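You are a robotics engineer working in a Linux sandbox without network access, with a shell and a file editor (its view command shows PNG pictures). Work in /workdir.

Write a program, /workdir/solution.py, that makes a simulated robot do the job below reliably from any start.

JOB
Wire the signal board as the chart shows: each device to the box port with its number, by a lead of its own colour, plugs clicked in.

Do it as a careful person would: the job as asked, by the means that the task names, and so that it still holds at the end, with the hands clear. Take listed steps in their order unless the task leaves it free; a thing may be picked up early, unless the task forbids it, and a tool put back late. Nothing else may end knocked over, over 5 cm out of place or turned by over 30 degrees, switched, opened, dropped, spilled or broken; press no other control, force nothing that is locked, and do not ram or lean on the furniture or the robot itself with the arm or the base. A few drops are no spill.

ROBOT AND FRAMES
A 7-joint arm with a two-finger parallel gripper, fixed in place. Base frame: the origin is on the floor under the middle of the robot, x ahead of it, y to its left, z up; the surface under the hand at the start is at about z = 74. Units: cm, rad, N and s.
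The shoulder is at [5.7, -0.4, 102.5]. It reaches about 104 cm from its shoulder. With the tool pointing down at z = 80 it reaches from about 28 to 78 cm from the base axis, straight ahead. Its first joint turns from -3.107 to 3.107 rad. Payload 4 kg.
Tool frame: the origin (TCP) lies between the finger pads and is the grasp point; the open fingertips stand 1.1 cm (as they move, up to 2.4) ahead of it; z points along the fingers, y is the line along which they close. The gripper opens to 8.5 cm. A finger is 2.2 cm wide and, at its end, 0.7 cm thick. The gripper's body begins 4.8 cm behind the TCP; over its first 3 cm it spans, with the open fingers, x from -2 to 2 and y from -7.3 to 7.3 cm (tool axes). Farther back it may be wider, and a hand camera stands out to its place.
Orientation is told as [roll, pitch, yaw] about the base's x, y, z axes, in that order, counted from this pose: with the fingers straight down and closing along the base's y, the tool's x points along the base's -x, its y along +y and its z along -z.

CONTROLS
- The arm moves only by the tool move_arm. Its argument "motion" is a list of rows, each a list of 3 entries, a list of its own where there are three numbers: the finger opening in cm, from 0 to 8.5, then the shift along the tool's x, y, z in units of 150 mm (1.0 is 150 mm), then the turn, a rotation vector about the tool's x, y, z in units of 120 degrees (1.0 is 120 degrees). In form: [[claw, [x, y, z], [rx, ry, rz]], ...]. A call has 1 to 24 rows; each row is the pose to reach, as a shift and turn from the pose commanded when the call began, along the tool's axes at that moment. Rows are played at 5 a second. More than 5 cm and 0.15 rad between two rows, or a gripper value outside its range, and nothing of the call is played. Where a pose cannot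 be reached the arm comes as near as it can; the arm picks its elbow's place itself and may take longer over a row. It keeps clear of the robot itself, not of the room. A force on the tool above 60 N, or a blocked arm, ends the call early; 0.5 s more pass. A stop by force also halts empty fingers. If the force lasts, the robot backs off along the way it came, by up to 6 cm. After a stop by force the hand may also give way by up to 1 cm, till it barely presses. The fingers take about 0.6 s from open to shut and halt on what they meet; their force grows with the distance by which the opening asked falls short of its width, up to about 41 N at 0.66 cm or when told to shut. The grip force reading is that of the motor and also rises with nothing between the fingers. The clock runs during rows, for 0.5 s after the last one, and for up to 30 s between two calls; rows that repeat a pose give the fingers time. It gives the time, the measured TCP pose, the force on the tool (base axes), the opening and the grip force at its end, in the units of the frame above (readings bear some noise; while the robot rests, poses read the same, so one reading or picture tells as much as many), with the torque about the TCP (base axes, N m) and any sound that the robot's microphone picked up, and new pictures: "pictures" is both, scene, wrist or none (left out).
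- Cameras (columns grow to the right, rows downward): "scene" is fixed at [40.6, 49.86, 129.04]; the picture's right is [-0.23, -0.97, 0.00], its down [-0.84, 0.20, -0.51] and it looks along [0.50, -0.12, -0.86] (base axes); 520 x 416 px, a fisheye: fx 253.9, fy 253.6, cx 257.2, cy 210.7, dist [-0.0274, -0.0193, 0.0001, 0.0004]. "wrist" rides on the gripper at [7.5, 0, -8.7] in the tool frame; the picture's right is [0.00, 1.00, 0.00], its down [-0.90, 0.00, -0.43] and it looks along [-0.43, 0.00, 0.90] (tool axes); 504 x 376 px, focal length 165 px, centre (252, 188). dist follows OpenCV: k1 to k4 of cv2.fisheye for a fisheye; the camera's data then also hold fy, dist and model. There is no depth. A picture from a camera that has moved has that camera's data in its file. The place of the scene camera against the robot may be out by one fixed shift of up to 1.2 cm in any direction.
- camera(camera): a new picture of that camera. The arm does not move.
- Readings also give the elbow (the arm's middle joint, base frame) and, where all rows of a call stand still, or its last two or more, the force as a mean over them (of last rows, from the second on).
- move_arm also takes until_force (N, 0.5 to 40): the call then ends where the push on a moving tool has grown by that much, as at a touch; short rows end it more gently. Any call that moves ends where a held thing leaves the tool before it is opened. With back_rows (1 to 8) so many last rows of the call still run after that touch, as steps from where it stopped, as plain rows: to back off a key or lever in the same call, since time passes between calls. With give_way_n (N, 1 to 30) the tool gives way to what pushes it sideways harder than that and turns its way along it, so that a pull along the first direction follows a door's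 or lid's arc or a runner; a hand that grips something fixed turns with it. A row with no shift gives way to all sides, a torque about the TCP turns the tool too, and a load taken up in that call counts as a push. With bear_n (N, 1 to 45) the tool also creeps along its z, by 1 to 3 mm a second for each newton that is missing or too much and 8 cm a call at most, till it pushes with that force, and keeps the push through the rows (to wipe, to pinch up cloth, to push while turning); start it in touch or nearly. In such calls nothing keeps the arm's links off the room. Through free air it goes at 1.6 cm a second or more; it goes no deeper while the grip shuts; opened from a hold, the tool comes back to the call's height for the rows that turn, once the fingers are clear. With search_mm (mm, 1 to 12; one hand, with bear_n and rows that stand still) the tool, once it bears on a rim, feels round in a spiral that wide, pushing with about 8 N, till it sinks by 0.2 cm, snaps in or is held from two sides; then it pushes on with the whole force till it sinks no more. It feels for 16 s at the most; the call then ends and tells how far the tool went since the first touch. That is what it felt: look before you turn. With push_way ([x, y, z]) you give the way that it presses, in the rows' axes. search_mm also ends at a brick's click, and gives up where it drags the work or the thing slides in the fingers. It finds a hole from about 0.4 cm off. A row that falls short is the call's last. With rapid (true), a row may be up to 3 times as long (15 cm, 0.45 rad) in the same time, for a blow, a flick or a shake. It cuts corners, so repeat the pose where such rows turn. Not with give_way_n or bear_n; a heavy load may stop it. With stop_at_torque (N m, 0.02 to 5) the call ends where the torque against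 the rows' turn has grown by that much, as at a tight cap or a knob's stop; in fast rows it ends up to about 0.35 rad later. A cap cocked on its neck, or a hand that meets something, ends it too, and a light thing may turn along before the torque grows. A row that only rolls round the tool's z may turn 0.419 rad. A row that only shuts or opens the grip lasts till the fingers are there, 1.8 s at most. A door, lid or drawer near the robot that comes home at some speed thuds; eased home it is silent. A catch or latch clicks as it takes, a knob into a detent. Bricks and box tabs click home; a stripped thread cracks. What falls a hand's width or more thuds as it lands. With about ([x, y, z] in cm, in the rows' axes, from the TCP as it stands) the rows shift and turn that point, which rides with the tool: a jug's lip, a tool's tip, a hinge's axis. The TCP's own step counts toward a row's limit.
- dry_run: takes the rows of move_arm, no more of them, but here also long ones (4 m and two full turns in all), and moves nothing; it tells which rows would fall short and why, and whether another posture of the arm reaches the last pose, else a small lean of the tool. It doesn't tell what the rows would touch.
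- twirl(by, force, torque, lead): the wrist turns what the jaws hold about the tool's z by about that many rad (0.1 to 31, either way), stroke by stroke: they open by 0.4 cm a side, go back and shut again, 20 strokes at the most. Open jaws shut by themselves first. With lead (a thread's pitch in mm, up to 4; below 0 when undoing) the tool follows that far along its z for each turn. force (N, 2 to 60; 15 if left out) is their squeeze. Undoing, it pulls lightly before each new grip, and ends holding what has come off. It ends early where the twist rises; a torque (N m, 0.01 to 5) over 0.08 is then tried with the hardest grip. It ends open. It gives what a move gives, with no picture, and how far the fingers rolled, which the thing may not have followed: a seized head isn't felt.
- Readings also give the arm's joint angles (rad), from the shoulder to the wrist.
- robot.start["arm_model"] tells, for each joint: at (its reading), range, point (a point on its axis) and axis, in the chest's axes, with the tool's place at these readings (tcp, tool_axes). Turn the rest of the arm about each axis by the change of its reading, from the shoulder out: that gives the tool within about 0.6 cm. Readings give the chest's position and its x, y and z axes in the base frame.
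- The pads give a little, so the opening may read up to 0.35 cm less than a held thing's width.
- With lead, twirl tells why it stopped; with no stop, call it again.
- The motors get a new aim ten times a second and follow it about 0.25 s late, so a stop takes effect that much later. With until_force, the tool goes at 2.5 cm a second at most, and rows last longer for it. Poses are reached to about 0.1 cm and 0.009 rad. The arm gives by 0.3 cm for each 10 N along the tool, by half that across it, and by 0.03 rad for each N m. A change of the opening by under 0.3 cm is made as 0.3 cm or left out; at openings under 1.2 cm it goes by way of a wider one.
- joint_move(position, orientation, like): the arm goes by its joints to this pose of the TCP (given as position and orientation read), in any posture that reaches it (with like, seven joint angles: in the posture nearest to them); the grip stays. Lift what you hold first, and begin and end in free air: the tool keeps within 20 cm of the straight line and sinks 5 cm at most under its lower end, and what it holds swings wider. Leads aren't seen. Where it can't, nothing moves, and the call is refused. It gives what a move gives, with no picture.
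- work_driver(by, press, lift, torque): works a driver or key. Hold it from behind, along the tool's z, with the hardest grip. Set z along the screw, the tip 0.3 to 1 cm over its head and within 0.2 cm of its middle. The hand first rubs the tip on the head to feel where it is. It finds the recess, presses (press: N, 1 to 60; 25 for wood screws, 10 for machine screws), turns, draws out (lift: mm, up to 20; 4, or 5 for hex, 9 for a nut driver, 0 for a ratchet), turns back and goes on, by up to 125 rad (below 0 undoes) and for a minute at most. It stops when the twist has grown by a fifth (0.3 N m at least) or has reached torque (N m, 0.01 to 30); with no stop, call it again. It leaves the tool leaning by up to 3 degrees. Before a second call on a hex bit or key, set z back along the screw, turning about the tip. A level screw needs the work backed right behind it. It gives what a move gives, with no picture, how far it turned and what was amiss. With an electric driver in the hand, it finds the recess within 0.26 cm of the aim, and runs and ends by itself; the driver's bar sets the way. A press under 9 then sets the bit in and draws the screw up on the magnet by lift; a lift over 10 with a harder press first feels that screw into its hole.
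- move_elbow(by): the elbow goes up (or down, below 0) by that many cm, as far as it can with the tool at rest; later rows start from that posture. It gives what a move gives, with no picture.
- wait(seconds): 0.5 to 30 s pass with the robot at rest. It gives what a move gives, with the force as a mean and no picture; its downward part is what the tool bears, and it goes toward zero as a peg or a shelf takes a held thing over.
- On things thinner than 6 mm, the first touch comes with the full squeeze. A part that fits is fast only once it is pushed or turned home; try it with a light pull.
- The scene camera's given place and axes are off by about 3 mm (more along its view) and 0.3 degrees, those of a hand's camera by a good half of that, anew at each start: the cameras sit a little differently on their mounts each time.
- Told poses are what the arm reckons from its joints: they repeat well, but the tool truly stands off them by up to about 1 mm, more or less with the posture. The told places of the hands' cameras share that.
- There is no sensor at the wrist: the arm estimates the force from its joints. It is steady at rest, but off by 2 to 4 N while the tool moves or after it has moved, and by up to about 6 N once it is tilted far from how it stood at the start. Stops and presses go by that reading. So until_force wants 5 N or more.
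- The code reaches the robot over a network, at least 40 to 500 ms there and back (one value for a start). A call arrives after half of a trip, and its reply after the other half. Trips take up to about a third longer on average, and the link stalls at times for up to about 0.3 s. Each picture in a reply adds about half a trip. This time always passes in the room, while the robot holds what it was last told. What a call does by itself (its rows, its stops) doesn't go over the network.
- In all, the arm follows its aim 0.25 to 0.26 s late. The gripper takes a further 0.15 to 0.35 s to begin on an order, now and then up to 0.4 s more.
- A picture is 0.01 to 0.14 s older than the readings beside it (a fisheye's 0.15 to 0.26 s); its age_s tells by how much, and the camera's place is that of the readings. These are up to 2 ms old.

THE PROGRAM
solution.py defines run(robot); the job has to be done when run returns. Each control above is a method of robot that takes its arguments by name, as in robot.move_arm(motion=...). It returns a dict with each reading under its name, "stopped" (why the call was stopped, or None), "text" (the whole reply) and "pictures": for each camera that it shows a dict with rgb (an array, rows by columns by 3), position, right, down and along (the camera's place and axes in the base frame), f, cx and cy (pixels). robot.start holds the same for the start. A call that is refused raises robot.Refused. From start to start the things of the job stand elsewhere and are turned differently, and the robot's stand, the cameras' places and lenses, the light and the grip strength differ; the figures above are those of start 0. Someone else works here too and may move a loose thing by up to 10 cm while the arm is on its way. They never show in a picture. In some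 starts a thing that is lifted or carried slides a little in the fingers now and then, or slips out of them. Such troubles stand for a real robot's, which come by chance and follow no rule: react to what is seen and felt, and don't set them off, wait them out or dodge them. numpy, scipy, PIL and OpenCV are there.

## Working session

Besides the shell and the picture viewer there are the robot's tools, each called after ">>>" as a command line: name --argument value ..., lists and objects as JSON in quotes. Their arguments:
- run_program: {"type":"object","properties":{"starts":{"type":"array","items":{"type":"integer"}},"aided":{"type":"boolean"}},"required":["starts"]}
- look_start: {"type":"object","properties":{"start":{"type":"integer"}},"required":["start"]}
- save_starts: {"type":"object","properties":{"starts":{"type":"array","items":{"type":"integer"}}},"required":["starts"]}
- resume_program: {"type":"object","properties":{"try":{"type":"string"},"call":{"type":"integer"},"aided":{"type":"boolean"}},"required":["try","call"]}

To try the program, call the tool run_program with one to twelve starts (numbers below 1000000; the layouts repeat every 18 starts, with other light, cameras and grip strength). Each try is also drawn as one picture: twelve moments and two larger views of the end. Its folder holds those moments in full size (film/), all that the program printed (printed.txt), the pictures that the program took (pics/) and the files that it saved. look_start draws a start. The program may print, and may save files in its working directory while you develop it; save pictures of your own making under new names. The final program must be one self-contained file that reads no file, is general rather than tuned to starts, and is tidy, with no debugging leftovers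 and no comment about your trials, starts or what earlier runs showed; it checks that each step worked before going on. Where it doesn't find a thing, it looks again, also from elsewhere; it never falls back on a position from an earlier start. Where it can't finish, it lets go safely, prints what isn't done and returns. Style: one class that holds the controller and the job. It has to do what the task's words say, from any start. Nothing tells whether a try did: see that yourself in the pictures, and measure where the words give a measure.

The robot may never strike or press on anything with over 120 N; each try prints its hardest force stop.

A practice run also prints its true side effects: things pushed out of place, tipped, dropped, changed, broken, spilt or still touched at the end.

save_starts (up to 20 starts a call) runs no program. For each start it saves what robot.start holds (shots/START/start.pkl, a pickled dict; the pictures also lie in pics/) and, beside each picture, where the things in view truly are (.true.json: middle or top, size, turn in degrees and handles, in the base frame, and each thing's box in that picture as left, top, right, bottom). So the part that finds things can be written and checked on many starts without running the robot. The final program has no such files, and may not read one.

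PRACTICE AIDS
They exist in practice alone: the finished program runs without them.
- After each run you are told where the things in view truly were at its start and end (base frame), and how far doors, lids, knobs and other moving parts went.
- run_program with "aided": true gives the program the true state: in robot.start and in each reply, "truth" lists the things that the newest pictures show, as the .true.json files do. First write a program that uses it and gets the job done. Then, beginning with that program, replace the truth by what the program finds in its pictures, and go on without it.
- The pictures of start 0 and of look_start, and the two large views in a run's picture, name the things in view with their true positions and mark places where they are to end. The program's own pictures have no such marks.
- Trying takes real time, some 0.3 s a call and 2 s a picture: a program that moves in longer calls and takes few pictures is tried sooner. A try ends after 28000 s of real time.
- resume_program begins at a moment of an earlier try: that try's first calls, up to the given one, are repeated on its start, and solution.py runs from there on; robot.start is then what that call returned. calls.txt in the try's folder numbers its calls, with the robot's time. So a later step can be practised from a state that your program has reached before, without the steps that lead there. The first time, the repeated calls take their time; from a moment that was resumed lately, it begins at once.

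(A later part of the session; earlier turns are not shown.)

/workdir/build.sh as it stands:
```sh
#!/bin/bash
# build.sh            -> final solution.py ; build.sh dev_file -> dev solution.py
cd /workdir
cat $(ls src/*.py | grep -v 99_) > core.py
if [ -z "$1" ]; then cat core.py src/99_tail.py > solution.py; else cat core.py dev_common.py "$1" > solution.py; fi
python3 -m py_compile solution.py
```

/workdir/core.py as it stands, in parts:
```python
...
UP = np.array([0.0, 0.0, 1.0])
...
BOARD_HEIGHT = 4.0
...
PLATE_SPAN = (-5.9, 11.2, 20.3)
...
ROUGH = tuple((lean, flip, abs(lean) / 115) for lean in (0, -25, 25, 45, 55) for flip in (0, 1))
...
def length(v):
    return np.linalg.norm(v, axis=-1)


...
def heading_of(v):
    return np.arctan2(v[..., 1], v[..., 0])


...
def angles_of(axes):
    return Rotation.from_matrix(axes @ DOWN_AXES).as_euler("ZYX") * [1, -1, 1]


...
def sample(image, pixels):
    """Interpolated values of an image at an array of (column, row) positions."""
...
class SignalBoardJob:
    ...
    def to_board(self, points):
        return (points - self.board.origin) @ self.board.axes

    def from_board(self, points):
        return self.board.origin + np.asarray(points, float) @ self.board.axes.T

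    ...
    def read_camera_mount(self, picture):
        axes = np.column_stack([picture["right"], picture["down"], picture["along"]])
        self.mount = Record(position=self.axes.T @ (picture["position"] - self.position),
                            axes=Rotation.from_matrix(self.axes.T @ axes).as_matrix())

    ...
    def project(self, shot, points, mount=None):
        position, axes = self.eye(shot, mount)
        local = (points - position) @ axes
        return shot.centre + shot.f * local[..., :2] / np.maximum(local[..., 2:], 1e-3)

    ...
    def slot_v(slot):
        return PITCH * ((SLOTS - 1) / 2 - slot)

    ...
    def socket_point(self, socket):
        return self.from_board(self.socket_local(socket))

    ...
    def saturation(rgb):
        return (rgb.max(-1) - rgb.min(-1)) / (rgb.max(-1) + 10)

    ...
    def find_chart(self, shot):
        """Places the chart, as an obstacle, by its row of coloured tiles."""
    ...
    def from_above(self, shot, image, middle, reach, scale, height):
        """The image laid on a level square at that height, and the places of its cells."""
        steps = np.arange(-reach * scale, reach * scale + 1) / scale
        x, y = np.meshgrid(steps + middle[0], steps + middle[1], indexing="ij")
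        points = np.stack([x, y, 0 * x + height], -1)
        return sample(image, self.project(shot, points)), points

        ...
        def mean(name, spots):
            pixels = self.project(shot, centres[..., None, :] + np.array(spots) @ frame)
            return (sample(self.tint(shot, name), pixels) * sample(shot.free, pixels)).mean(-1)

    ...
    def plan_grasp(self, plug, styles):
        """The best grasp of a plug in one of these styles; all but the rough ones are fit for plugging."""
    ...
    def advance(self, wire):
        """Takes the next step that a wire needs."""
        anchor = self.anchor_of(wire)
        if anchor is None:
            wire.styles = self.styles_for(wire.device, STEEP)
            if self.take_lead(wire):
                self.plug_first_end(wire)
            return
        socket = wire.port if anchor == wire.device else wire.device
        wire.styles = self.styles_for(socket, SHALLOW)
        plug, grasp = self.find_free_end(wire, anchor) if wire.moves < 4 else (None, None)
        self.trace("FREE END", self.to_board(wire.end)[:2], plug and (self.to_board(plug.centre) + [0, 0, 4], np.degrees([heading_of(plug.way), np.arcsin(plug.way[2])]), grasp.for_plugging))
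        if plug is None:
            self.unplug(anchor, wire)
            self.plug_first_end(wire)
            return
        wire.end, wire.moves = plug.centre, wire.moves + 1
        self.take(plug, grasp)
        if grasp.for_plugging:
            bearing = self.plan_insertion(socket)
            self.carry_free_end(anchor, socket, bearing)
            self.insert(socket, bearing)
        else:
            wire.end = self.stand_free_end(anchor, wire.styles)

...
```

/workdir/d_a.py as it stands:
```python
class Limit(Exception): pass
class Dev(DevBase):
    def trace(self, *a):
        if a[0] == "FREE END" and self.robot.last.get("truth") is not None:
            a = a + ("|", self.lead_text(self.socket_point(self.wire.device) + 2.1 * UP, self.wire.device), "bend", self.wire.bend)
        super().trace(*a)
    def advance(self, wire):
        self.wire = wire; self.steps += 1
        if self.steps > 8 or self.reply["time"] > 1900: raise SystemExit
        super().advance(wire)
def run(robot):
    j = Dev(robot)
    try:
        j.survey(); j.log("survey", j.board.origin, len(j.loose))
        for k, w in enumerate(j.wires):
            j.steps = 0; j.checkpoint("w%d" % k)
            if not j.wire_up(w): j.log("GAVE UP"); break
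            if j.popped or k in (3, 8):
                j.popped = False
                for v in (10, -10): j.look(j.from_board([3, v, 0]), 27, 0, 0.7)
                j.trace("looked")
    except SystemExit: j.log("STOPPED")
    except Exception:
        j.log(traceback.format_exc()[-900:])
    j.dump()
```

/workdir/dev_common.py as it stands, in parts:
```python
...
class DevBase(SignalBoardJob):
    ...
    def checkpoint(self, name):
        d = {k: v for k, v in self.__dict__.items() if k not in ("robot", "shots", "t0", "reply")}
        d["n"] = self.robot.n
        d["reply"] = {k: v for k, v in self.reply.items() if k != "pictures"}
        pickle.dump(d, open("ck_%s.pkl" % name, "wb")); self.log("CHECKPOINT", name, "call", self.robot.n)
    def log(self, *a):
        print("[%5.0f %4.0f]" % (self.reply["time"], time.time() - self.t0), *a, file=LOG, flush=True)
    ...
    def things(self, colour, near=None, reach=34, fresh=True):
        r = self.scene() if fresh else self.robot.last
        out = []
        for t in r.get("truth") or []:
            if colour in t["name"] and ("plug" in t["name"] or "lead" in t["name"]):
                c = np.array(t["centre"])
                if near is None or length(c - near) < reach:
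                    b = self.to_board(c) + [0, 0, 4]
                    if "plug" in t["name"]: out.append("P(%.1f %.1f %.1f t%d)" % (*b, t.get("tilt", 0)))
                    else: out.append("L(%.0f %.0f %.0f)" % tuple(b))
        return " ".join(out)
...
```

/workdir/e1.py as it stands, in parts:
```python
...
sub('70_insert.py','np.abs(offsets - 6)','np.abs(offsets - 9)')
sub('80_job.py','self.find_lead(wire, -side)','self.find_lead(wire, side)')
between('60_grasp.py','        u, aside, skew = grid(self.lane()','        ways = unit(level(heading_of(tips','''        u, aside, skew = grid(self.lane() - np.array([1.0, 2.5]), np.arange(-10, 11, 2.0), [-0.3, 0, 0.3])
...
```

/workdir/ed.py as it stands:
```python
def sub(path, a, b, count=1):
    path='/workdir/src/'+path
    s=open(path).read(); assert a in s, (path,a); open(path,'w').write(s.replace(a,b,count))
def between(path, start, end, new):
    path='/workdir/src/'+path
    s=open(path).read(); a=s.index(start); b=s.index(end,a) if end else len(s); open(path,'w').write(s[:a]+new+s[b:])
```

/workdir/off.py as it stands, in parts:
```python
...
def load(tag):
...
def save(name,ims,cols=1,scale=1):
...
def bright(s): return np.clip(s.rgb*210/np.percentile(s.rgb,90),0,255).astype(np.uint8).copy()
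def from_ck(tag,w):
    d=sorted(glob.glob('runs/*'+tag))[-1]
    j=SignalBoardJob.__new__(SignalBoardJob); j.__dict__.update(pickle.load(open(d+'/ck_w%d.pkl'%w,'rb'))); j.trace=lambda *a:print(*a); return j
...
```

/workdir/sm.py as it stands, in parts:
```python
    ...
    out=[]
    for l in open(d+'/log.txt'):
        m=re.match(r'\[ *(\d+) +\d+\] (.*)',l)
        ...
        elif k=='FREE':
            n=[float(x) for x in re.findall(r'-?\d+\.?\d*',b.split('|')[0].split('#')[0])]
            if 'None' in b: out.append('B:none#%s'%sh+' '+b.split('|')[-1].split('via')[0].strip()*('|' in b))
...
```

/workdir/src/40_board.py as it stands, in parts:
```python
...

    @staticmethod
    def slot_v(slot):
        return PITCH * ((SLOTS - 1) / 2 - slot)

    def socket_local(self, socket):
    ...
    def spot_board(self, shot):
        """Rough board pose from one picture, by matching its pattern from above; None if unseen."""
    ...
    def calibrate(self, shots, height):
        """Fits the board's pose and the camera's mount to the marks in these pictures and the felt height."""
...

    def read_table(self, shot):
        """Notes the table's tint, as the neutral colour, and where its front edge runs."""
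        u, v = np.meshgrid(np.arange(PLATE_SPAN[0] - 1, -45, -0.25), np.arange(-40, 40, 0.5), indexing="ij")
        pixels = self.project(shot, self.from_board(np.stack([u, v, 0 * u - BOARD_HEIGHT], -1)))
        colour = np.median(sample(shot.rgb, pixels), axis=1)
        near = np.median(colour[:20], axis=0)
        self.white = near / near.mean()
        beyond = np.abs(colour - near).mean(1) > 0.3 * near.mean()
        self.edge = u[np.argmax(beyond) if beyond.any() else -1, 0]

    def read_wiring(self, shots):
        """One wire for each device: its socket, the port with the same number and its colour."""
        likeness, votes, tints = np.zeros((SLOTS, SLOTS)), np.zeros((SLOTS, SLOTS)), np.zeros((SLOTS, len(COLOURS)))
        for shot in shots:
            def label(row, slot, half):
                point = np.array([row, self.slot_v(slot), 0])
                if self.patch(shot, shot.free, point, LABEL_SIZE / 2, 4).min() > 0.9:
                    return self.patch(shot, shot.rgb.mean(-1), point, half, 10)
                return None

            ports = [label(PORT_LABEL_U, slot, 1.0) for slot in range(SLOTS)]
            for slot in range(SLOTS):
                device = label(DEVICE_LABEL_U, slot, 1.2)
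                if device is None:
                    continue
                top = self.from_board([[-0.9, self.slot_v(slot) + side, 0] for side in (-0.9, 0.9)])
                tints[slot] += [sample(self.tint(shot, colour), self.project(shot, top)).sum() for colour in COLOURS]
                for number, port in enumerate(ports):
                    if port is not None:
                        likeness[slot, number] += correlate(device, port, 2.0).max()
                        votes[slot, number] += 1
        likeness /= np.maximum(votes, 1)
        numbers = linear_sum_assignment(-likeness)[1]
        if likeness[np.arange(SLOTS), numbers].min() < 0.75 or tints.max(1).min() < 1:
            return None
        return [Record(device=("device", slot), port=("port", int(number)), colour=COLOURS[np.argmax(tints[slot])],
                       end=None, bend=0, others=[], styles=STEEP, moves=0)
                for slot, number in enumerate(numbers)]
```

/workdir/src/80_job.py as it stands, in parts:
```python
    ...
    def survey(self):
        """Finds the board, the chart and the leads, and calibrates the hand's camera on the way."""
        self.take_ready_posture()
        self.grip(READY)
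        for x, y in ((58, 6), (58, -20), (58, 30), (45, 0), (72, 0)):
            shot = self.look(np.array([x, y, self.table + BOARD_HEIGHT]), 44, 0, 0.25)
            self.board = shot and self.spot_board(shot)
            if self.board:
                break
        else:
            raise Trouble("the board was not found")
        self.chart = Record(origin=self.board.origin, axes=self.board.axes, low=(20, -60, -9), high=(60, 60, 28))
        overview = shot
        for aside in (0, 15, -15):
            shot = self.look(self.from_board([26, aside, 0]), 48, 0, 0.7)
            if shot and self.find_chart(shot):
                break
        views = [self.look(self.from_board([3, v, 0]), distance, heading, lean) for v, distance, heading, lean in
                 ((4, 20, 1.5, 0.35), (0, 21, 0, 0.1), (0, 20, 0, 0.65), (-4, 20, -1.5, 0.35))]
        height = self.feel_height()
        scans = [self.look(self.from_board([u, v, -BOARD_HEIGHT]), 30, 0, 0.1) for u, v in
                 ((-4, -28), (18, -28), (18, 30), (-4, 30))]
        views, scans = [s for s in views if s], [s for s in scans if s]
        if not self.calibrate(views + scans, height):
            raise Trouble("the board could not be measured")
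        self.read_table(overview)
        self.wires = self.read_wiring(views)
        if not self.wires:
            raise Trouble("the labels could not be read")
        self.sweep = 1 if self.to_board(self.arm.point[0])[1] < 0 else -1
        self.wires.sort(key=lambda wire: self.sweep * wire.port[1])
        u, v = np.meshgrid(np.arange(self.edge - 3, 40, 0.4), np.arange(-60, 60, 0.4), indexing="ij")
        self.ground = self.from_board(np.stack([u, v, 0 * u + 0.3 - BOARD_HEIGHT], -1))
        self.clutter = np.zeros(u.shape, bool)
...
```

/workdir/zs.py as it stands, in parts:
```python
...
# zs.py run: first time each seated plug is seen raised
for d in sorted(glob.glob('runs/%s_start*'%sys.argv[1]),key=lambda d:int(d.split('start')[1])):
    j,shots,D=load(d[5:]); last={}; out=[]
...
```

View /workdir/v/s.png

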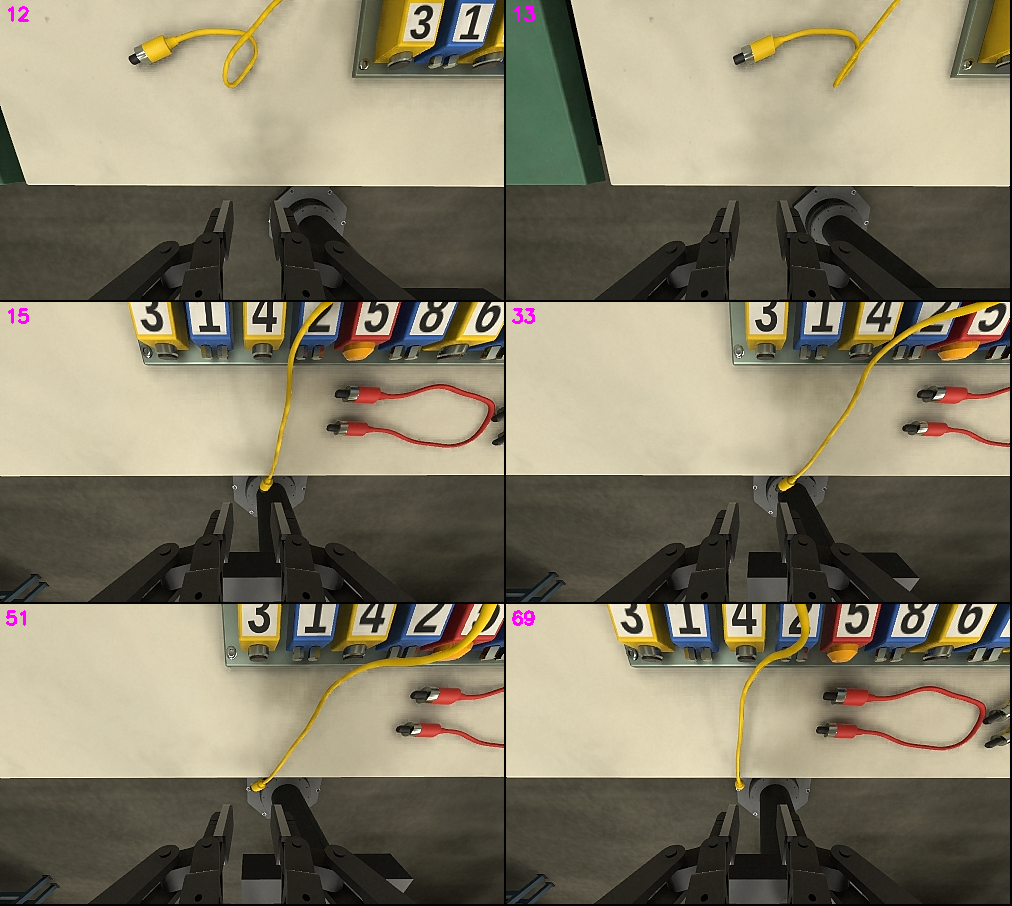

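```bash
cd /workdir && cat > fall.py <<'EOF'
from off import *
import re
rows=[]
for run in sys.argv[1:]:
  for d in sorted(glob.glob('runs/%s_start*'%run),key=lambda d:int(d.split('start')[1])):
    j,shots,D=load(d[5:]); txt=open(d+'/log.txt').read()
    for blk in txt.split('CHECKPOINT')[1:]:
        P=re.findall(r"PECKS \('(\w+)', (\d)\).*#(\d+)",blk); I=re.findall(r"insertion \('(\w+)', (\d)\) (\S+)",blk)
        if not P or P[-1][0]!='port' or 'TROUBLE' in blk.split('PECKS')[-1]: continue
        dv=[int(p[1]) for p in P if p[0]=='device'][-1]; pt=int(P[-1][1]); k0=int(P[-1][2])
        bA=[float(i[2]) for i in I if i[0]=='device'][-1]; bB=float(I[-1][2])
        fe=[l for l in blk.split('\n') if 'FREE END' in l][-1]; n=[float(x) for x in re.findall(r'-?\d+\.?\d*',fe.split('FREE END')[1].split('|')[0])]
        bend=re.findall(r'bend (\S+)',fe); g=[l for l in blk.split('\n') if '] grip' in l][-1]; gh=float(re.findall(r'-?\d+\.?\d*',g.split('[')[-1])[0])
        A=j.socket_point(('device',dv))+3.8*UP; B=j.socket_point(('port',pt))+3.8*UP; res=None
        for s in shots[k0+1:k0+14]:
            for t in s.truth or []:
                if 'lead' in t['name']:
                    c=np.array(t['corners'])
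                    for cc in (c,c[::-1]):
                        if length(cc[0]-A)<2 and length(cc[-1]-B)<2: res=(j.to_board(cc),j.to_board(np.array(t['centre'])),t.get('size'))
            if res: break
        mid=(j.slot_v(dv)+j.slot_v(pt))/2
        rows.append((j.sweep if 0 else (1 if j.to_board(j.arm.point[0])[1]<0 else -1),dv,d.split('start')[1],'d%d>p%d A%5.0f bend%4s Bv%4.0f grasp%5.0f B%5.0f '%(dv,pt,bA,bend[0] if bend else '?',n[3]-j.slot_v(dv),gh,bB)+(' mid(u%4.1f dv%5.1f w%4.1f) '%(res[1][0],res[1][1]-mid,res[1][2])+' '.join('(%.0f %.0f %.0f)'%(p[0],p[1]-mid,p[2]) for p in res[0][1:-1]) if res else '')))
for r in sorted(rows,key=lambda r:(r[0],[1,3,0,2,4,6,8,5,7].index(r[1]),float(r[3].split('A')[1].split('b')[0]))):
    if 'mid' in r[3]: print('s%-2s'%r[2],r[3])
EOF
python3 fall.py 036
```

```text
s2  d1>p0 A   90 bend-1.0 Bv  -8 grasp  -26 B  -90  mid(u 4.8 dv  3.8 w 4.8) (4 8 2) (9 7 5)
s9  d1>p0 A   90 bend-1.0 Bv  -8 grasp  -28 B  -90  mid(u 4.2 dv  4.3 w 6.3) (3 10 6) (7 8 8)
s10 d1>p0 A   95 bend-1.0 Bv  -9 grasp  -26 B  -90  mid(u 4.4 dv  4.2 w 7.5) (3 9 8) (8 7 9)
s1  d1>p0 A  100 bend-1.0 Bv  -5 grasp  -45 B  -90  mid(u 4.6 dv  4.0 w 5.2) (4 9 3) (8 7 6)
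s3  d1>p0 A  105 bend-1.0 Bv  -3 grasp  -43 B  -90  mid(u 4.6 dv  4.4 w 6.1) (3 10 5) (8 8 7)
s5  d1>p0 A  105 bend-1.0 Bv  -4 grasp  -47 B  -90  mid(u 4.5 dv  4.2 w 5.5) (3 9 4) (8 8 6)
s2  d0>p2 A  120 bend-1.0 Bv  -1 grasp  -49 B  -90  mid(u 7.9 dv  2.8 w 7.9) (10 8 10) (13 6 9)
s5  d0>p2 A  120 bend-1.0 Bv  -7 grasp  -36 B  -90  mid(u 7.6 dv  2.7 w 8.3) (10 7 11) (12 6 10)
s4  d0>p2 A  130 bend-1.0 Bv   0 grasp  -54 B  -90  mid(u 7.8 dv  2.9 w 8.1) (10 8 10) (13 6 10)
s9  d0>p2 A  130 bend-1.0 Bv  -0 grasp  -53 B  -90  mid(u 7.8 dv  3.1 w 7.9) (10 8 10) (13 6 9)
s13 d0>p2 A  130 bend-1.0 Bv  -9 grasp  -12 B  -90  mid(u 7.5 dv  2.9 w 9.1) (9 7 11) (12 5 13)
s15 d0>p2 A  130 bend-1.0 Bv -10 grasp    0 B  -95  mid(u 7.2 dv  2.2 w 9.5) (8 6 13) (11 2 13)
s2  d2>p3 A  145 bend-1.0 Bv -11 grasp    1 B  -90  mid(u 7.0 dv  2.9 w 9.6) (7 7 13) (10 6 14)
s10 d2>p3 A  145 bend   0 Bv  -6 grasp  -19 B  -90  mid(u 7.0 dv  2.9 w 9.5) (8 7 13) (10 6 13)
s15 d2>p3 A  145 bend-1.0 Bv  -9 grasp   -2 B -100  mid(u 6.7 dv  2.4 w10.0) (7 7 14) (10 5 15)
s0  d2>p3 A  150 bend-1.0 Bv  -6 grasp  -36 B  -90  mid(u 7.2 dv  3.4 w 8.8) (8 8 12) (11 7 11)
s4  d2>p3 A  150 bend-1.0 Bv  -8 grasp  -24 B  -90  mid(u 7.2 dv  3.7 w 8.2) (8 9 10) (11 8 10)
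s9  d2>p3 A  150 bend-1.0 Bv  -8 grasp  -22 B  -90  mid(u 6.9 dv  3.2 w 9.1) (7 8 12) (11 7 13)
s11 d2>p3 A  155 bend-1.0 Bv  -5 grasp   -7 B  -90  mid(u 7.0 dv  3.1 w 9.6) (7 8 13) (10 6 14)
s0  d6>p5 A  120 bend-1.0 Bv -10 grasp    3 B  -90  mid(u 5.3 dv  4.1 w 7.7) (5 10 8) (9 6 10)
s2  d5>p7 A -150 bend 1.0 Bv   7 grasp    4 B -100  mid(u 7.1 dv  2.8 w 8.5) (10 7 11) (11 6 10)
s1  d5>p7 A  145 bend-1.0 Bv  -9 grasp  -38 B  -90  mid(u 7.7 dv  2.7 w 8.7) (10 7 11) (12 5 11)
s4  d5>p7 A  155 bend-1.0 Bv  -4 grasp  169 B  -90  mid(u 3.6 dv -1.3 w 4.5) (0 4 4) (9 -4 6)
s13 d5>p7 A  165 bend-1.0 Bv -11 grasp  180 B  -90  mid(u 7.1 dv  2.5 w 9.8) (8 7 13) (11 4 14)
s15 d5>p7 A  175 bend-1.0 Bv -11 grasp  -14 B -110  mid(u 7.4 dv  2.4 w 9.8) (8 6 13) (12 3 14)
s11 d7>p8 A  150 bend-1.0 Bv -10 grasp    2 B -100  mid(u 7.2 dv  3.5 w 9.0) (8 8 12) (11 8 12)
```

```bash
cd /workdir && python3 - <<'EOF'
from off import *
for tag,a,b in (('036_start3',26,33),('036_start10',66,75)):
    j,shots,D=load(tag)
    for k in range(a,b):
        s=shots[k]; print(tag,k,int(s.time),s.joints,s.tcp,np.degrees(angles_of(s.tool)))
print(j.arm.low,j.arm.high)
import collections
for d in sorted(glob.glob('runs/036_start*')):
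    j,shots,D=load(d[5:]); q=np.array([s.joints for s in shots]); print(d[9:],'min q6 %.2f'%q[:,5].min(),'n<0.3',(q[:,5]<0.3).sum(),'max|q5| %.2f'%np.abs(q[:,4]).max(),'max|q3| %.2f'%np.abs(q[:,2]).max())
EOF
sed -n '/CHECKPOINT w6/,/CHECKPOINT w7/p' runs/036_start10/log.txt | grep -vE "measured|closing"| cut -c1-190
```

```text
036_start3 26 192 [ 0.82  0.51  0.21  1.6  -0.12  0.89  0.04] [46.71 32.59 92.72] [34.98  8.77 -0.11]
036_start3 27 198 [ 1.12  0.73  0.37  1.68 -0.19  0.63 -0.6 ] [42.98 38.76 81.33] [ 6.22 11.4  -0.11]
036_start3 28 200 [ 0.96  0.77  0.34  1.57 -0.19  0.68 -0.49] [49.55 36.46 81.49] [ 6.28 11.4  -0.11]
036_start3 29 232 [ 1.23  0.55  0.23  1.89  0.11  0.62 -1.12] [32.45 37.04 84.54] [ 0.21 11.69 -0.4 ]
036_start3 30 234 [ 1.28  0.69  0.2   1.57  0.07  0.8  -1.18] [32.41 47.02 84.6 ] [ 0.03 11.29  0.17]
036_start3 31 294 [ 0.68  0.32  0.44  2.2   2.92 -0.72  3.06] [34.44 10.24 86.68] [-0.21 -2.98  0.  ]
036_start3 32 306 [ 1.05  1.13  1.86  2.24  2.12 -1.54 -2.4 ] [35.46  3.61 86.6 ] [-28.4   -2.58   0.11]
036_start10 66 881 [-1.12  0.56 -0.46  1.91  0.08  0.65  1.18] [ 39.88 -26.36  85.05] [28.97 11.17 -0.11]
036_start10 67 884 [-0.95  0.45 -0.46  2.12  0.05  0.5   0.99] [ 39.92 -16.24  84.95] [28.28 11.57 -0.  ]
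036_start10 68 886 [ 0.18  0.39  0.24  2.04 -0.13  0.78  0.13] [41.35  0.19 86.92] [ 0.09 -2.69  0.11]
036_start10 69 889 [ 0.41  0.41  0.2   1.99 -0.13  0.8  -0.14] [41.43 10.13 86.93] [ 0.09 -2.69 -0.  ]
036_start10 70 918 [ 0.39  0.49  0.95  2.09  2.65 -0.87 -2.29] [ 38.25 -10.37  86.9 ] [-0.03 -3.09  0.4 ]
036_start10 71 922 [ 0.66  0.43  0.89  2.14  2.7  -0.82 -2.63] [38.12 -0.36 86.92] [-0.02 -3.04 -0.29]
036_start10 72 962 [ 0.02  0.55  0.83  1.69  2.62 -0.97 -2.63] [ 49.56 -24.51  93.32] [-26.28   8.77  -0.17]
036_start10 73 966 [-0.02  0.9   0.67  1.41  2.44 -0.87 -2.65] [ 63.86 -22.73  81.71] [-21.52  11.29   0.06]
036_start10 74 968 [-0.07  0.79  0.63  1.64  2.43 -0.74 -2.49] [ 57.   -23.9   81.87] [-20.95  11.29   0.11]
[-3.05 -2.2  -3.05  0.03 -3.05 -2.04 -3.05] [3.05 2.2  3.05 2.53 3.05 2.04 3.05]
start0 min q6 0.39 n<0.3 0 max|q5| 1.00 max|q3| 1.31
start1 min q6 0.35 n<0.3 0 max|q5| 1.53 max|q3| 0.84
start10 min q6 -0.97 n<0.3 19 max|q5| 2.70 max|q3| 1.11
start11 min q6 0.18 n<0.3 2 max|q5| 1.39 max|q3| 1.06
start13 min q6 0.27 n<0.3 1 max|q5| 0.93 max|q3| 0.80
start15 min q6 -0.38 n<0.3 1 max|q5| 0.68 max|q3| 1.08
start2 min q6 0.29 n<0.3 1 max|q5| 1.09 max|q3| 1.20
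start3 min q6 -1.54 n<0.3 40 max|q5| 2.93 max|q3| 1.86
start4 min q6 0.34 n<0.3 0 max|q5| 0.97 max|q3| 1.33
start5 min q6 -0.39 n<0.3 1 max|q5| 0.73 max|q3| 1.07
start7 min q6 -0.48 n<0.3 1 max|q5| 0.68 max|q3| 0.89
start9 min q6 0.36 n<0.3 0 max|q5| 0.77 max|q3| 1.11
[  801 1025] CHECKPOINT w6 call 404
[  801 1025] insertion ('device', 8) -90.0 1.59 #56
[  806 1030] chosen yellow [  2.06 -26.93  -3.2 ] 90.0 True 1.0 #57
[  823 1043] grip 1.55 35.0 [-0.54 -0.04  1.93] [ 0.74 -0.    0.67] [42.    0.    0.    0.62 -0.1   2.9   1.67] [89.87 42.   -0.29] #59
[  824 1045] insertion ('device', 8) -95.0 1.8 #59
[  838 1062] hanging #59
[  853 1084] PECKS ('device', 8) 0.06 [-0.59] [0. 0.] #59
[  855 1087] PUSH True -0.68/8 -1.12/9 [0.01 0.06] [ 0. -0.] #59
[  889 1120] FREE END [-8.2 -7.8] (array([-6.52,  1.92,  2.02]), array([125.56, -36.72]), False) | tail(-5 17 3) via (0 0 8)(3 13 12) bend 1.0 #69
[  901 1126] grip 1.55 34.7 [-0.83  0.04  2.13] [0.7  0.   0.71] [ 45.     0.   -60.     0.4    0.     2.9   10.46] [164.01  -7.79 -44.4 ] #69
[  913 1144] set down [-11.45  -7.32  -2.52] 119.89 0.0 0.48 #69
[  920 1150] elbow [ 0.39  0.49  0.95  2.09  2.65 -0.87 -2.29] -> [ 0.15  0.4   0.6   2.09  2.85 -0.79 -2.51] [-0.05  0.   -0.02] 2.0s
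[  922 1154] FREE END [-11.45  -7.32] (array([-11.46,  -7.11,   1.49]), array([168.29, -25.18]), True) | tail(-10 9 2) via (2 10 12)(-1 13 10) bend 1.0 #71
[  929 1159] grip 1.55 35.3 [-0.05  0.04  1.96] [-0.91 -0.    0.4 ] [-24.     0.     0.     0.9   -0.1    2.9    0.95] [-11.61   1.38   0.11] #71
[  930 1161] insertion ('port', 6) -95.0 0.89 #71
[  947 1186] PECKS ('port', 6) -0.03 [-0.48] [0. 0.] #71
[  953 1195] PUSH True -0.53/8 -0.70/16 -0.71/17 -1.08/16 [0.06 0.07] [0. 0.] #71
[  958 1199] CHECKPOINT w7 call 485
```

```bash
cd /workdir && cat > t_reach.py <<'EOF'
from off import *
for st in range(18):
    tag=sorted(glob.glob('runs/03[456]_start%d'%st))[-1][5:]
    j=from_ck(tag,0); out=[]
    for p in j.loose:
        near=min(length(p.centre-o.centre) for o in j.loose if o is not p)
        g=j.plan_grasp(p,ROUGH)
        if g is None or g.cost>2.5 or near<2.9: out.append('%s(%.0f,%.0f|u%.0f v%.0f h%d n%.1f c%s)'%(p.colour[0],*p.centre[:2],*j.to_board(p.centre)[:2],np.degrees(heading_of(p.way)),near,'%.1f'%g.cost if g else '-'))
    print(st,len(j.loose),j.board.origin[:2],'chart u%.0f'%j.to_board(j.chart.origin)[0],' '.join(out))
EOF
python3 t_reach.py; python3 - <<'EOF'
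from off import *
ims=[]
for st,ks in ((17,[8]),(6,[8]),(13,[7]),(14,[8]),(12,[8]),(3,[8])):
    j,shots,D=load('035_start%d'%st)
    s=shots[-2] if st!=13 else shots[-3]
    v,_=j.from_above(s,bright(s).astype(np.float32),j.from_board([12,28*(1 if st!=13 else -1),0]),22,8,j.table+0.5); v=np.ascontiguousarray(v[::-1,::-1]); cv2.putText(v,str(st),(5,20),0,0.6,(255,0,255),2); ims.append(v)
save('s',ims,3)
EOF
```

```text
0 18 [51.16  6.91] chart u30 
1 18 [51.21 16.98] chart u27 
2 18 [51.21  1.98] chart u24 
3 18 [51.34 11.98] chart u30 y(70,38|u18 v26 h-100 n3.5 c3.2)
4 18 [46.26  6.99] chart u30 
5 18 [61.23 11.98] chart u27 y(76,30|u15 v18 h-80 n3.5 c3.0) y(76,39|u15 v27 h-69 n3.5 c6.3)
6 18 [61.17 17.01] chart u27 
7 18 [61.22 -3.03] chart u28 
8 18 [56.2   1.95] chart u26 
9 18 [51.27  6.97] chart u26 
10 18 [56.14  1.99] chart u29 y(75,31|u19 v29 h-80 n3.4 c4.6)
11 18 [56.23 11.94] chart u29 b(61,38|u5 v26 h-90 n2.8 c0.6) b(64,39|u8 v27 h-59 n2.8 c1.0)
12 18 [56.37  1.99] chart u25 b(69,-25|u12 v-27 h90 n3.4 c3.2)
13 17 [46.28 11.95] chart u29 b(58,38|u12 v26 h-80 n3.4 c2.7)
14 18 [51.2   6.96] chart u0 y(72,26|u21 v19 h-69 n3.4 c-) y(73,34|u21 v27 h-109 n3.3 c-) y(70,35|u18 v28 h-109 n3.3 c-) y(69,25|u18 v18 h-69 n3.4 c5.1) b(70,-7|u19 v-14 h90 n3.4 c-) b(67,-7|u16 v-14 h90 n3.4 c3.7) b(69,-15|u18 v-22 h70 n3.6 c4.6) b(72,-17|u21 v-24 h70 n3.6 c-)
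15 18 [66.27  1.84] chart u29 y(81,19|u14 v18 h-90 n3.4 c3.7)
16 18 [51.14  7.03] chart u-0 y(74,32|u23 v25 h-100 n3.5 c-) y(71,33|u20 v26 h-100 n3.5 c-) b(73,-23|u22 v-30 h100 n3.2 c-) b(70,-24|u19 v-31 h100 n3.2 c-)
17 17 [61.22  1.95] chart u30 b(79,-26|u18 v-28 h80 n3.5 c3.8)
```

View /workdir/v/s.png

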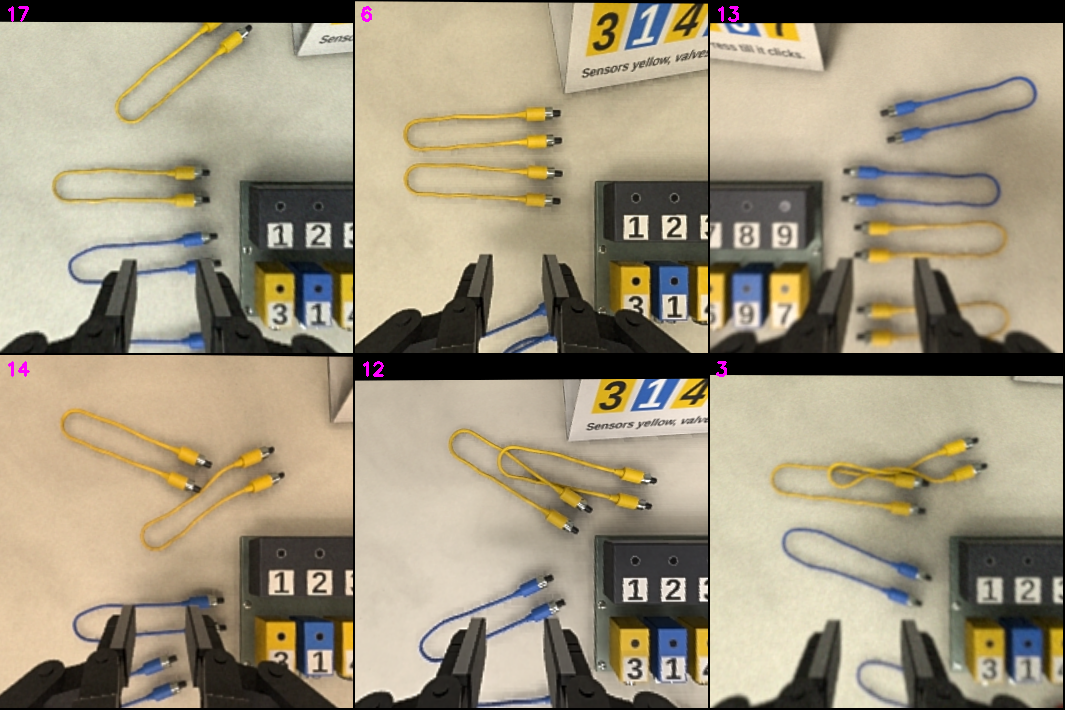

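```bash
cd /workdir && python3 - <<'EOF'
from off import *
ims=[]
for st in (14,16,9):
    j,shots,D=load('035_start%d'%st)
    for k in ((1,2) if st!=9 else (1,)):
        s=shots[k]; j.chart=None; print(st,k,j.find_chart(s), s.tcp,np.degrees(angles_of(s.tool)))
        im=bright(s)[:230]; ims.append(im)
    ims.append(j.saturation(shots[1].rgb)[:230]*255) if st==9 else None
save('s',ims,2)
EOF
python3 - <<'EOF'
import json,glob
for st in (14,16,9,2):
    for f in glob.glob('/workdir/shots/%d/pics/*scene*.true.json'%st):
        T=json.load(open(f)); T=T if isinstance(T,list) else T.get('things',T)
        print(st,[(t['name'],t.get('centre'),t.get('turn')) for t in T if 'plug' not in t['name'] and 'lead' not in t['name']][:4])
EOF
```

```text
14 1 False [ 50.01  21.89 103.35] [-28.97  40.22   0.29]
14 2 False [ 46.19  21.85 103.34] [-0.21 40.28  0.11]
16 1 False [ 49.86  21.62 103.26] [-28.8   40.22   0.  ]
16 2 False [ 45.87  21.75 103.25] [-0.21 40.22 -0.29]
9 1 True [ 50.34  22.03 103.32] [-28.4   40.39   0.11]
14 []
16 []
9 []
2 []
```

View /workdir/v/s.png

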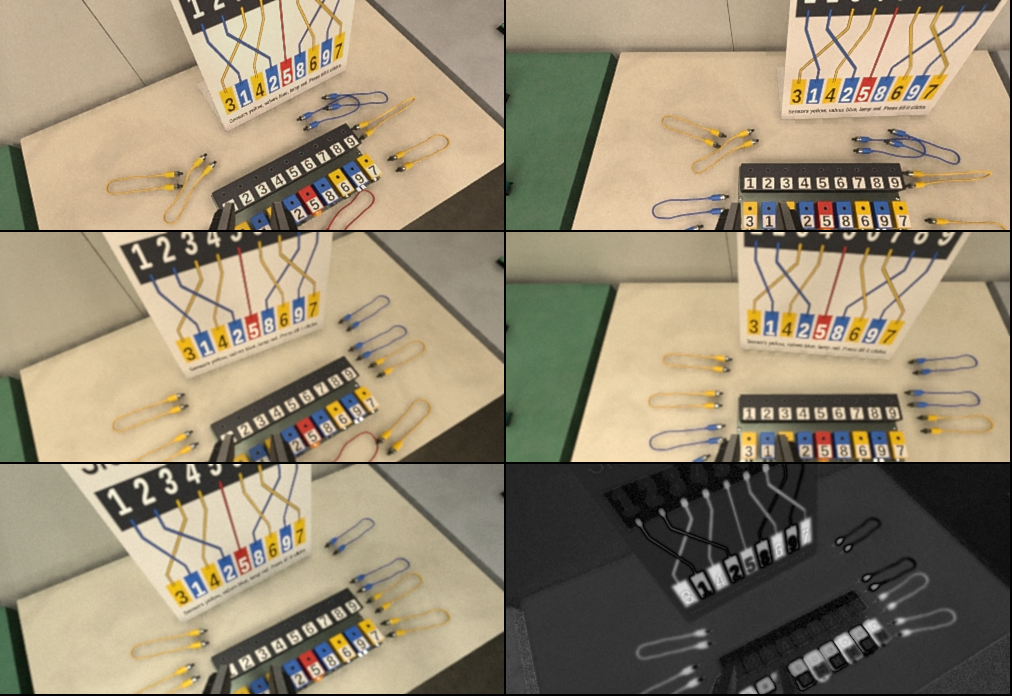

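```bash
cd /workdir && cat ed.py && cp -r src src_036 && python3 - <<'EOF'
from ed import *
# ---- white balance from the first picture on
sub('40_board.py','''    @staticmethod
    def saturation(rgb):
        return (rgb.max(-1) - rgb.min(-1)) / (rgb.max(-1) + 10)
''','''    def saturation(self, rgb):
        rgb = rgb / self.white
        return (rgb.max(-1) - rgb.min(-1)) / (rgb.max(-1) + 10)

    def read_white(self, shot):
        """Takes the tint of the bright table as the neutral colour."""
        pixels = shot.rgb[shot.free > 0]
        tint = np.median(pixels[pixels.mean(1) >= np.percentile(pixels.mean(1), 70)], axis=0)
        self.white = tint / tint.mean()
''')
between('40_board.py','    def read_table(self, shot):','    def read_wiring','''    def find_edge(self, shot):
        """Notes where the table's front edge runs."""
        u, v = np.meshgrid(np.arange(PLATE_SPAN[0] - 1, -45, -0.25), np.arange(-40, 40, 0.5), indexing="ij")
        pixels = self.project(shot, self.from_board(np.stack([u, v, 0 * u - BOARD_HEIGHT], -1)))
        colour = np.median(sample(shot.rgb, pixels), axis=1)
        near = np.median(colour[:20], axis=0)
        beyond = np.abs(colour - near).mean(1) > 0.3 * near.mean()
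        self.edge = u[np.argmax(beyond) if beyond.any() else -1, 0]

''')
sub('80_job.py','''            self.board = shot and self.spot_board(shot)
            if self.board:
                break
''','''            if shot:
                self.read_white(shot)
                self.board = self.spot_board(shot)
            if self.board:
                break
''')
sub('80_job.py','self.read_table(overview)','self.find_edge(overview)')
EOF
./build.sh d_a.py; cat > t_surv.py <<'EOF'
from off import *
import copy
for st in [int(a) for a in sys.argv[1:]] or range(18):
    d=sorted(glob.glob('runs/03[456]_start%d'%st))[-1]
    j,shots,D=load(d[5:]); old=copy.deepcopy(j.board); w0=j.white; ch0=j.chart
    k=from_ck(d[5:],0); n=len([s for s in shots if s.time<=k.reply['time']+0.01]); shots=shots[:n]
    j.read_camera_mount(j.robot.start['pictures']['wrist']); j.table=74.0
    j.read_white(shots[0]); j.board=j.spot_board(shots[0]); b0=j.board.origin-old.origin
    ok=j.find_chart(shots[1]); c=j.to_board(j.chart.origin)[:2] if ok else None
    cal=j.calibrate(shots[-8:],old.origin[2]); j.find_edge(shots[0]); W=j.read_wiring(shots[-8:-4])
    print(st,j.white-w0,b0,'chart',c,j.to_board(ch0.origin)[:2],cal,j.board.origin-old.origin,j.edge,W and ''.join(str(w.port[1]+1)+w.colour[0] for w in W),flush=True)
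EOF
(python3 t_surv.py 0 1 2 3 4 5 6 7 8 > /tmp/a.txt &  python3 t_surv.py 9 10 11 12 13 14 15 16 17 > /tmp/b.txt; wait); cat /tmp/a.txt /tmp/b.txt
```

```text
def sub(path, a, b, count=1):
    path='/workdir/src/'+path
    s=open(path).read(); assert a in s, (path,a); open(path,'w').write(s.replace(a,b,count))
def between(path, start, end, new):
    path='/workdir/src/'+path
    s=open(path).read(); a=s.index(start); b=s.index(end,a) if end else len(s); open(path,'w').write(s[:a]+new+s[b:])
0 [-0.01  0.01 -0.  ] [-0.16  0.09 -0.01] chart [30.38  9.89] [30.21 10.01] True [0.   0.   0.01] -17.9 3y1b4y2b5r8b6y9b7y
1 [-0.01  0.01 -0.  ] [-0.21  0.02 -0.04] chart [26.89 -0.68] [26.59 -1.16] True [ 0.   -0.    0.01] -17.9 3y1b4y2b5r8b6y9b7y
2 [-0.01  0.01  0.  ] [ 0.12  0.02 -0.02] chart [24.32  3.13] [24.45  3.15] True [-0. -0.  0.] -17.9 3y1b4y2b5r8b6y9b7y
3 [-0.01  0.    0.  ] [-0.01  0.02 -0.07] chart [30.16 -8.66] [30.15 -8.64] True [0. 0. 0.] -17.9 3y1b4y2b5r8b6y9b7y
4 [-0.01  0.    0.01] [ 0.07  0.01 -0.03] chart [29.68  5.71] [29.75  5.71] True [ 0.  0. -0.] -17.9 3y1b4y2b5r8b6y9b7y
5 [-0.01  0.    0.  ] [ 0.1  -0.31 -0.11] chart [27.24 12.91] [27.34 12.59] True [ 0.  0. -0.] -17.9 3y1b4y2b5r8b6y9b7y
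6 [-0.    0.01 -0.  ] [-0.17 -0.35 -0.03] chart [27.15  3.26] [26.97  2.92] True [ 0.   -0.    0.01] -17.9 3y1b4y2b5r8b6y9b7y
7 [-0. -0.  0.] [ 0.44 -0.31 -0.05] chart [27.16 -8.92] [27.61 -9.2 ] True [-0.  0. -0.] -17.9 3y1b4y2b5r8b6y9b7y
8 [-0.  0.  0.] [0.13 0.05 0.07] chart [25.71  3.25] [25.84  3.34] True [0. 0. 0.] -17.9 3y1b4y2b5r8b6y9b7y
9 [ 0.01  0.01 -0.02] [ 0.4   0.03 -0.07] chart [25.88  1.13] [26.27  1.18] True [-0.   -0.   -0.01] -17.9 3y1b4y2b5r8b6y9b7y
10 [-0.01 -0.    0.01] [ 0.19  0.01 -0.01] chart [29.11 -1.21] [29.3  -1.21] True [0. 0. 0.] -17.9 3y1b4y2b5r8b6y9b7y
11 [-0.01  0.    0.01] [ 0.1  -0.27 -0.03] chart [28.59  3.25] [28.69  2.98] True [0.   0.   0.01] -17.9 3y1b4y2b5r8b6y9b7y
12 [-0.01  0.01  0.  ] [-0.03  0.01 -0.04] chart [25.11  2.6 ] [25.08  2.59] True [ 0. -0. -0.] -17.9 3y1b4y2b5r8b6y9b7y
13 [-0.  0.  0.] [ 0.39  0.05 -0.07] chart [29.04  0.72] [29.43  0.77] True [-0. -0. -0.] -17.9 3y1b4y2b5r8b6y9b7y
14 [-0.  0.  0.] [ 0.13  0.04 -0.03] chart [ 27.21 -13.33] [0.13 0.04] True [-0. -0. -0.] -17.9 3y1b4y2b5r8b6y9b7y
15 [-0.01  0.    0.  ] [ 0.07 -0.18 -0.08] chart [29.02 11.31] [29.07 11.19] True [-0.   -0.   -0.01] -17.9 3y1b4y2b5r8b6y9b7y
16 [-0.  0. -0.] [ 0.19 -0.36  0.01] chart [25.15 -1.7 ] [-0.15 -0.36] True [ 0.    0.   -0.01] -17.9 3y1b4y2b5r8b6y9b7y
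17 [-0.01  0.    0.  ] [ 0.11 -0.28 -0.04] chart [29.55 -8.46] [29.67 -8.72] True [0. 0. 0.] -17.9 3y1b4y2b5r8b6y9b7y
```

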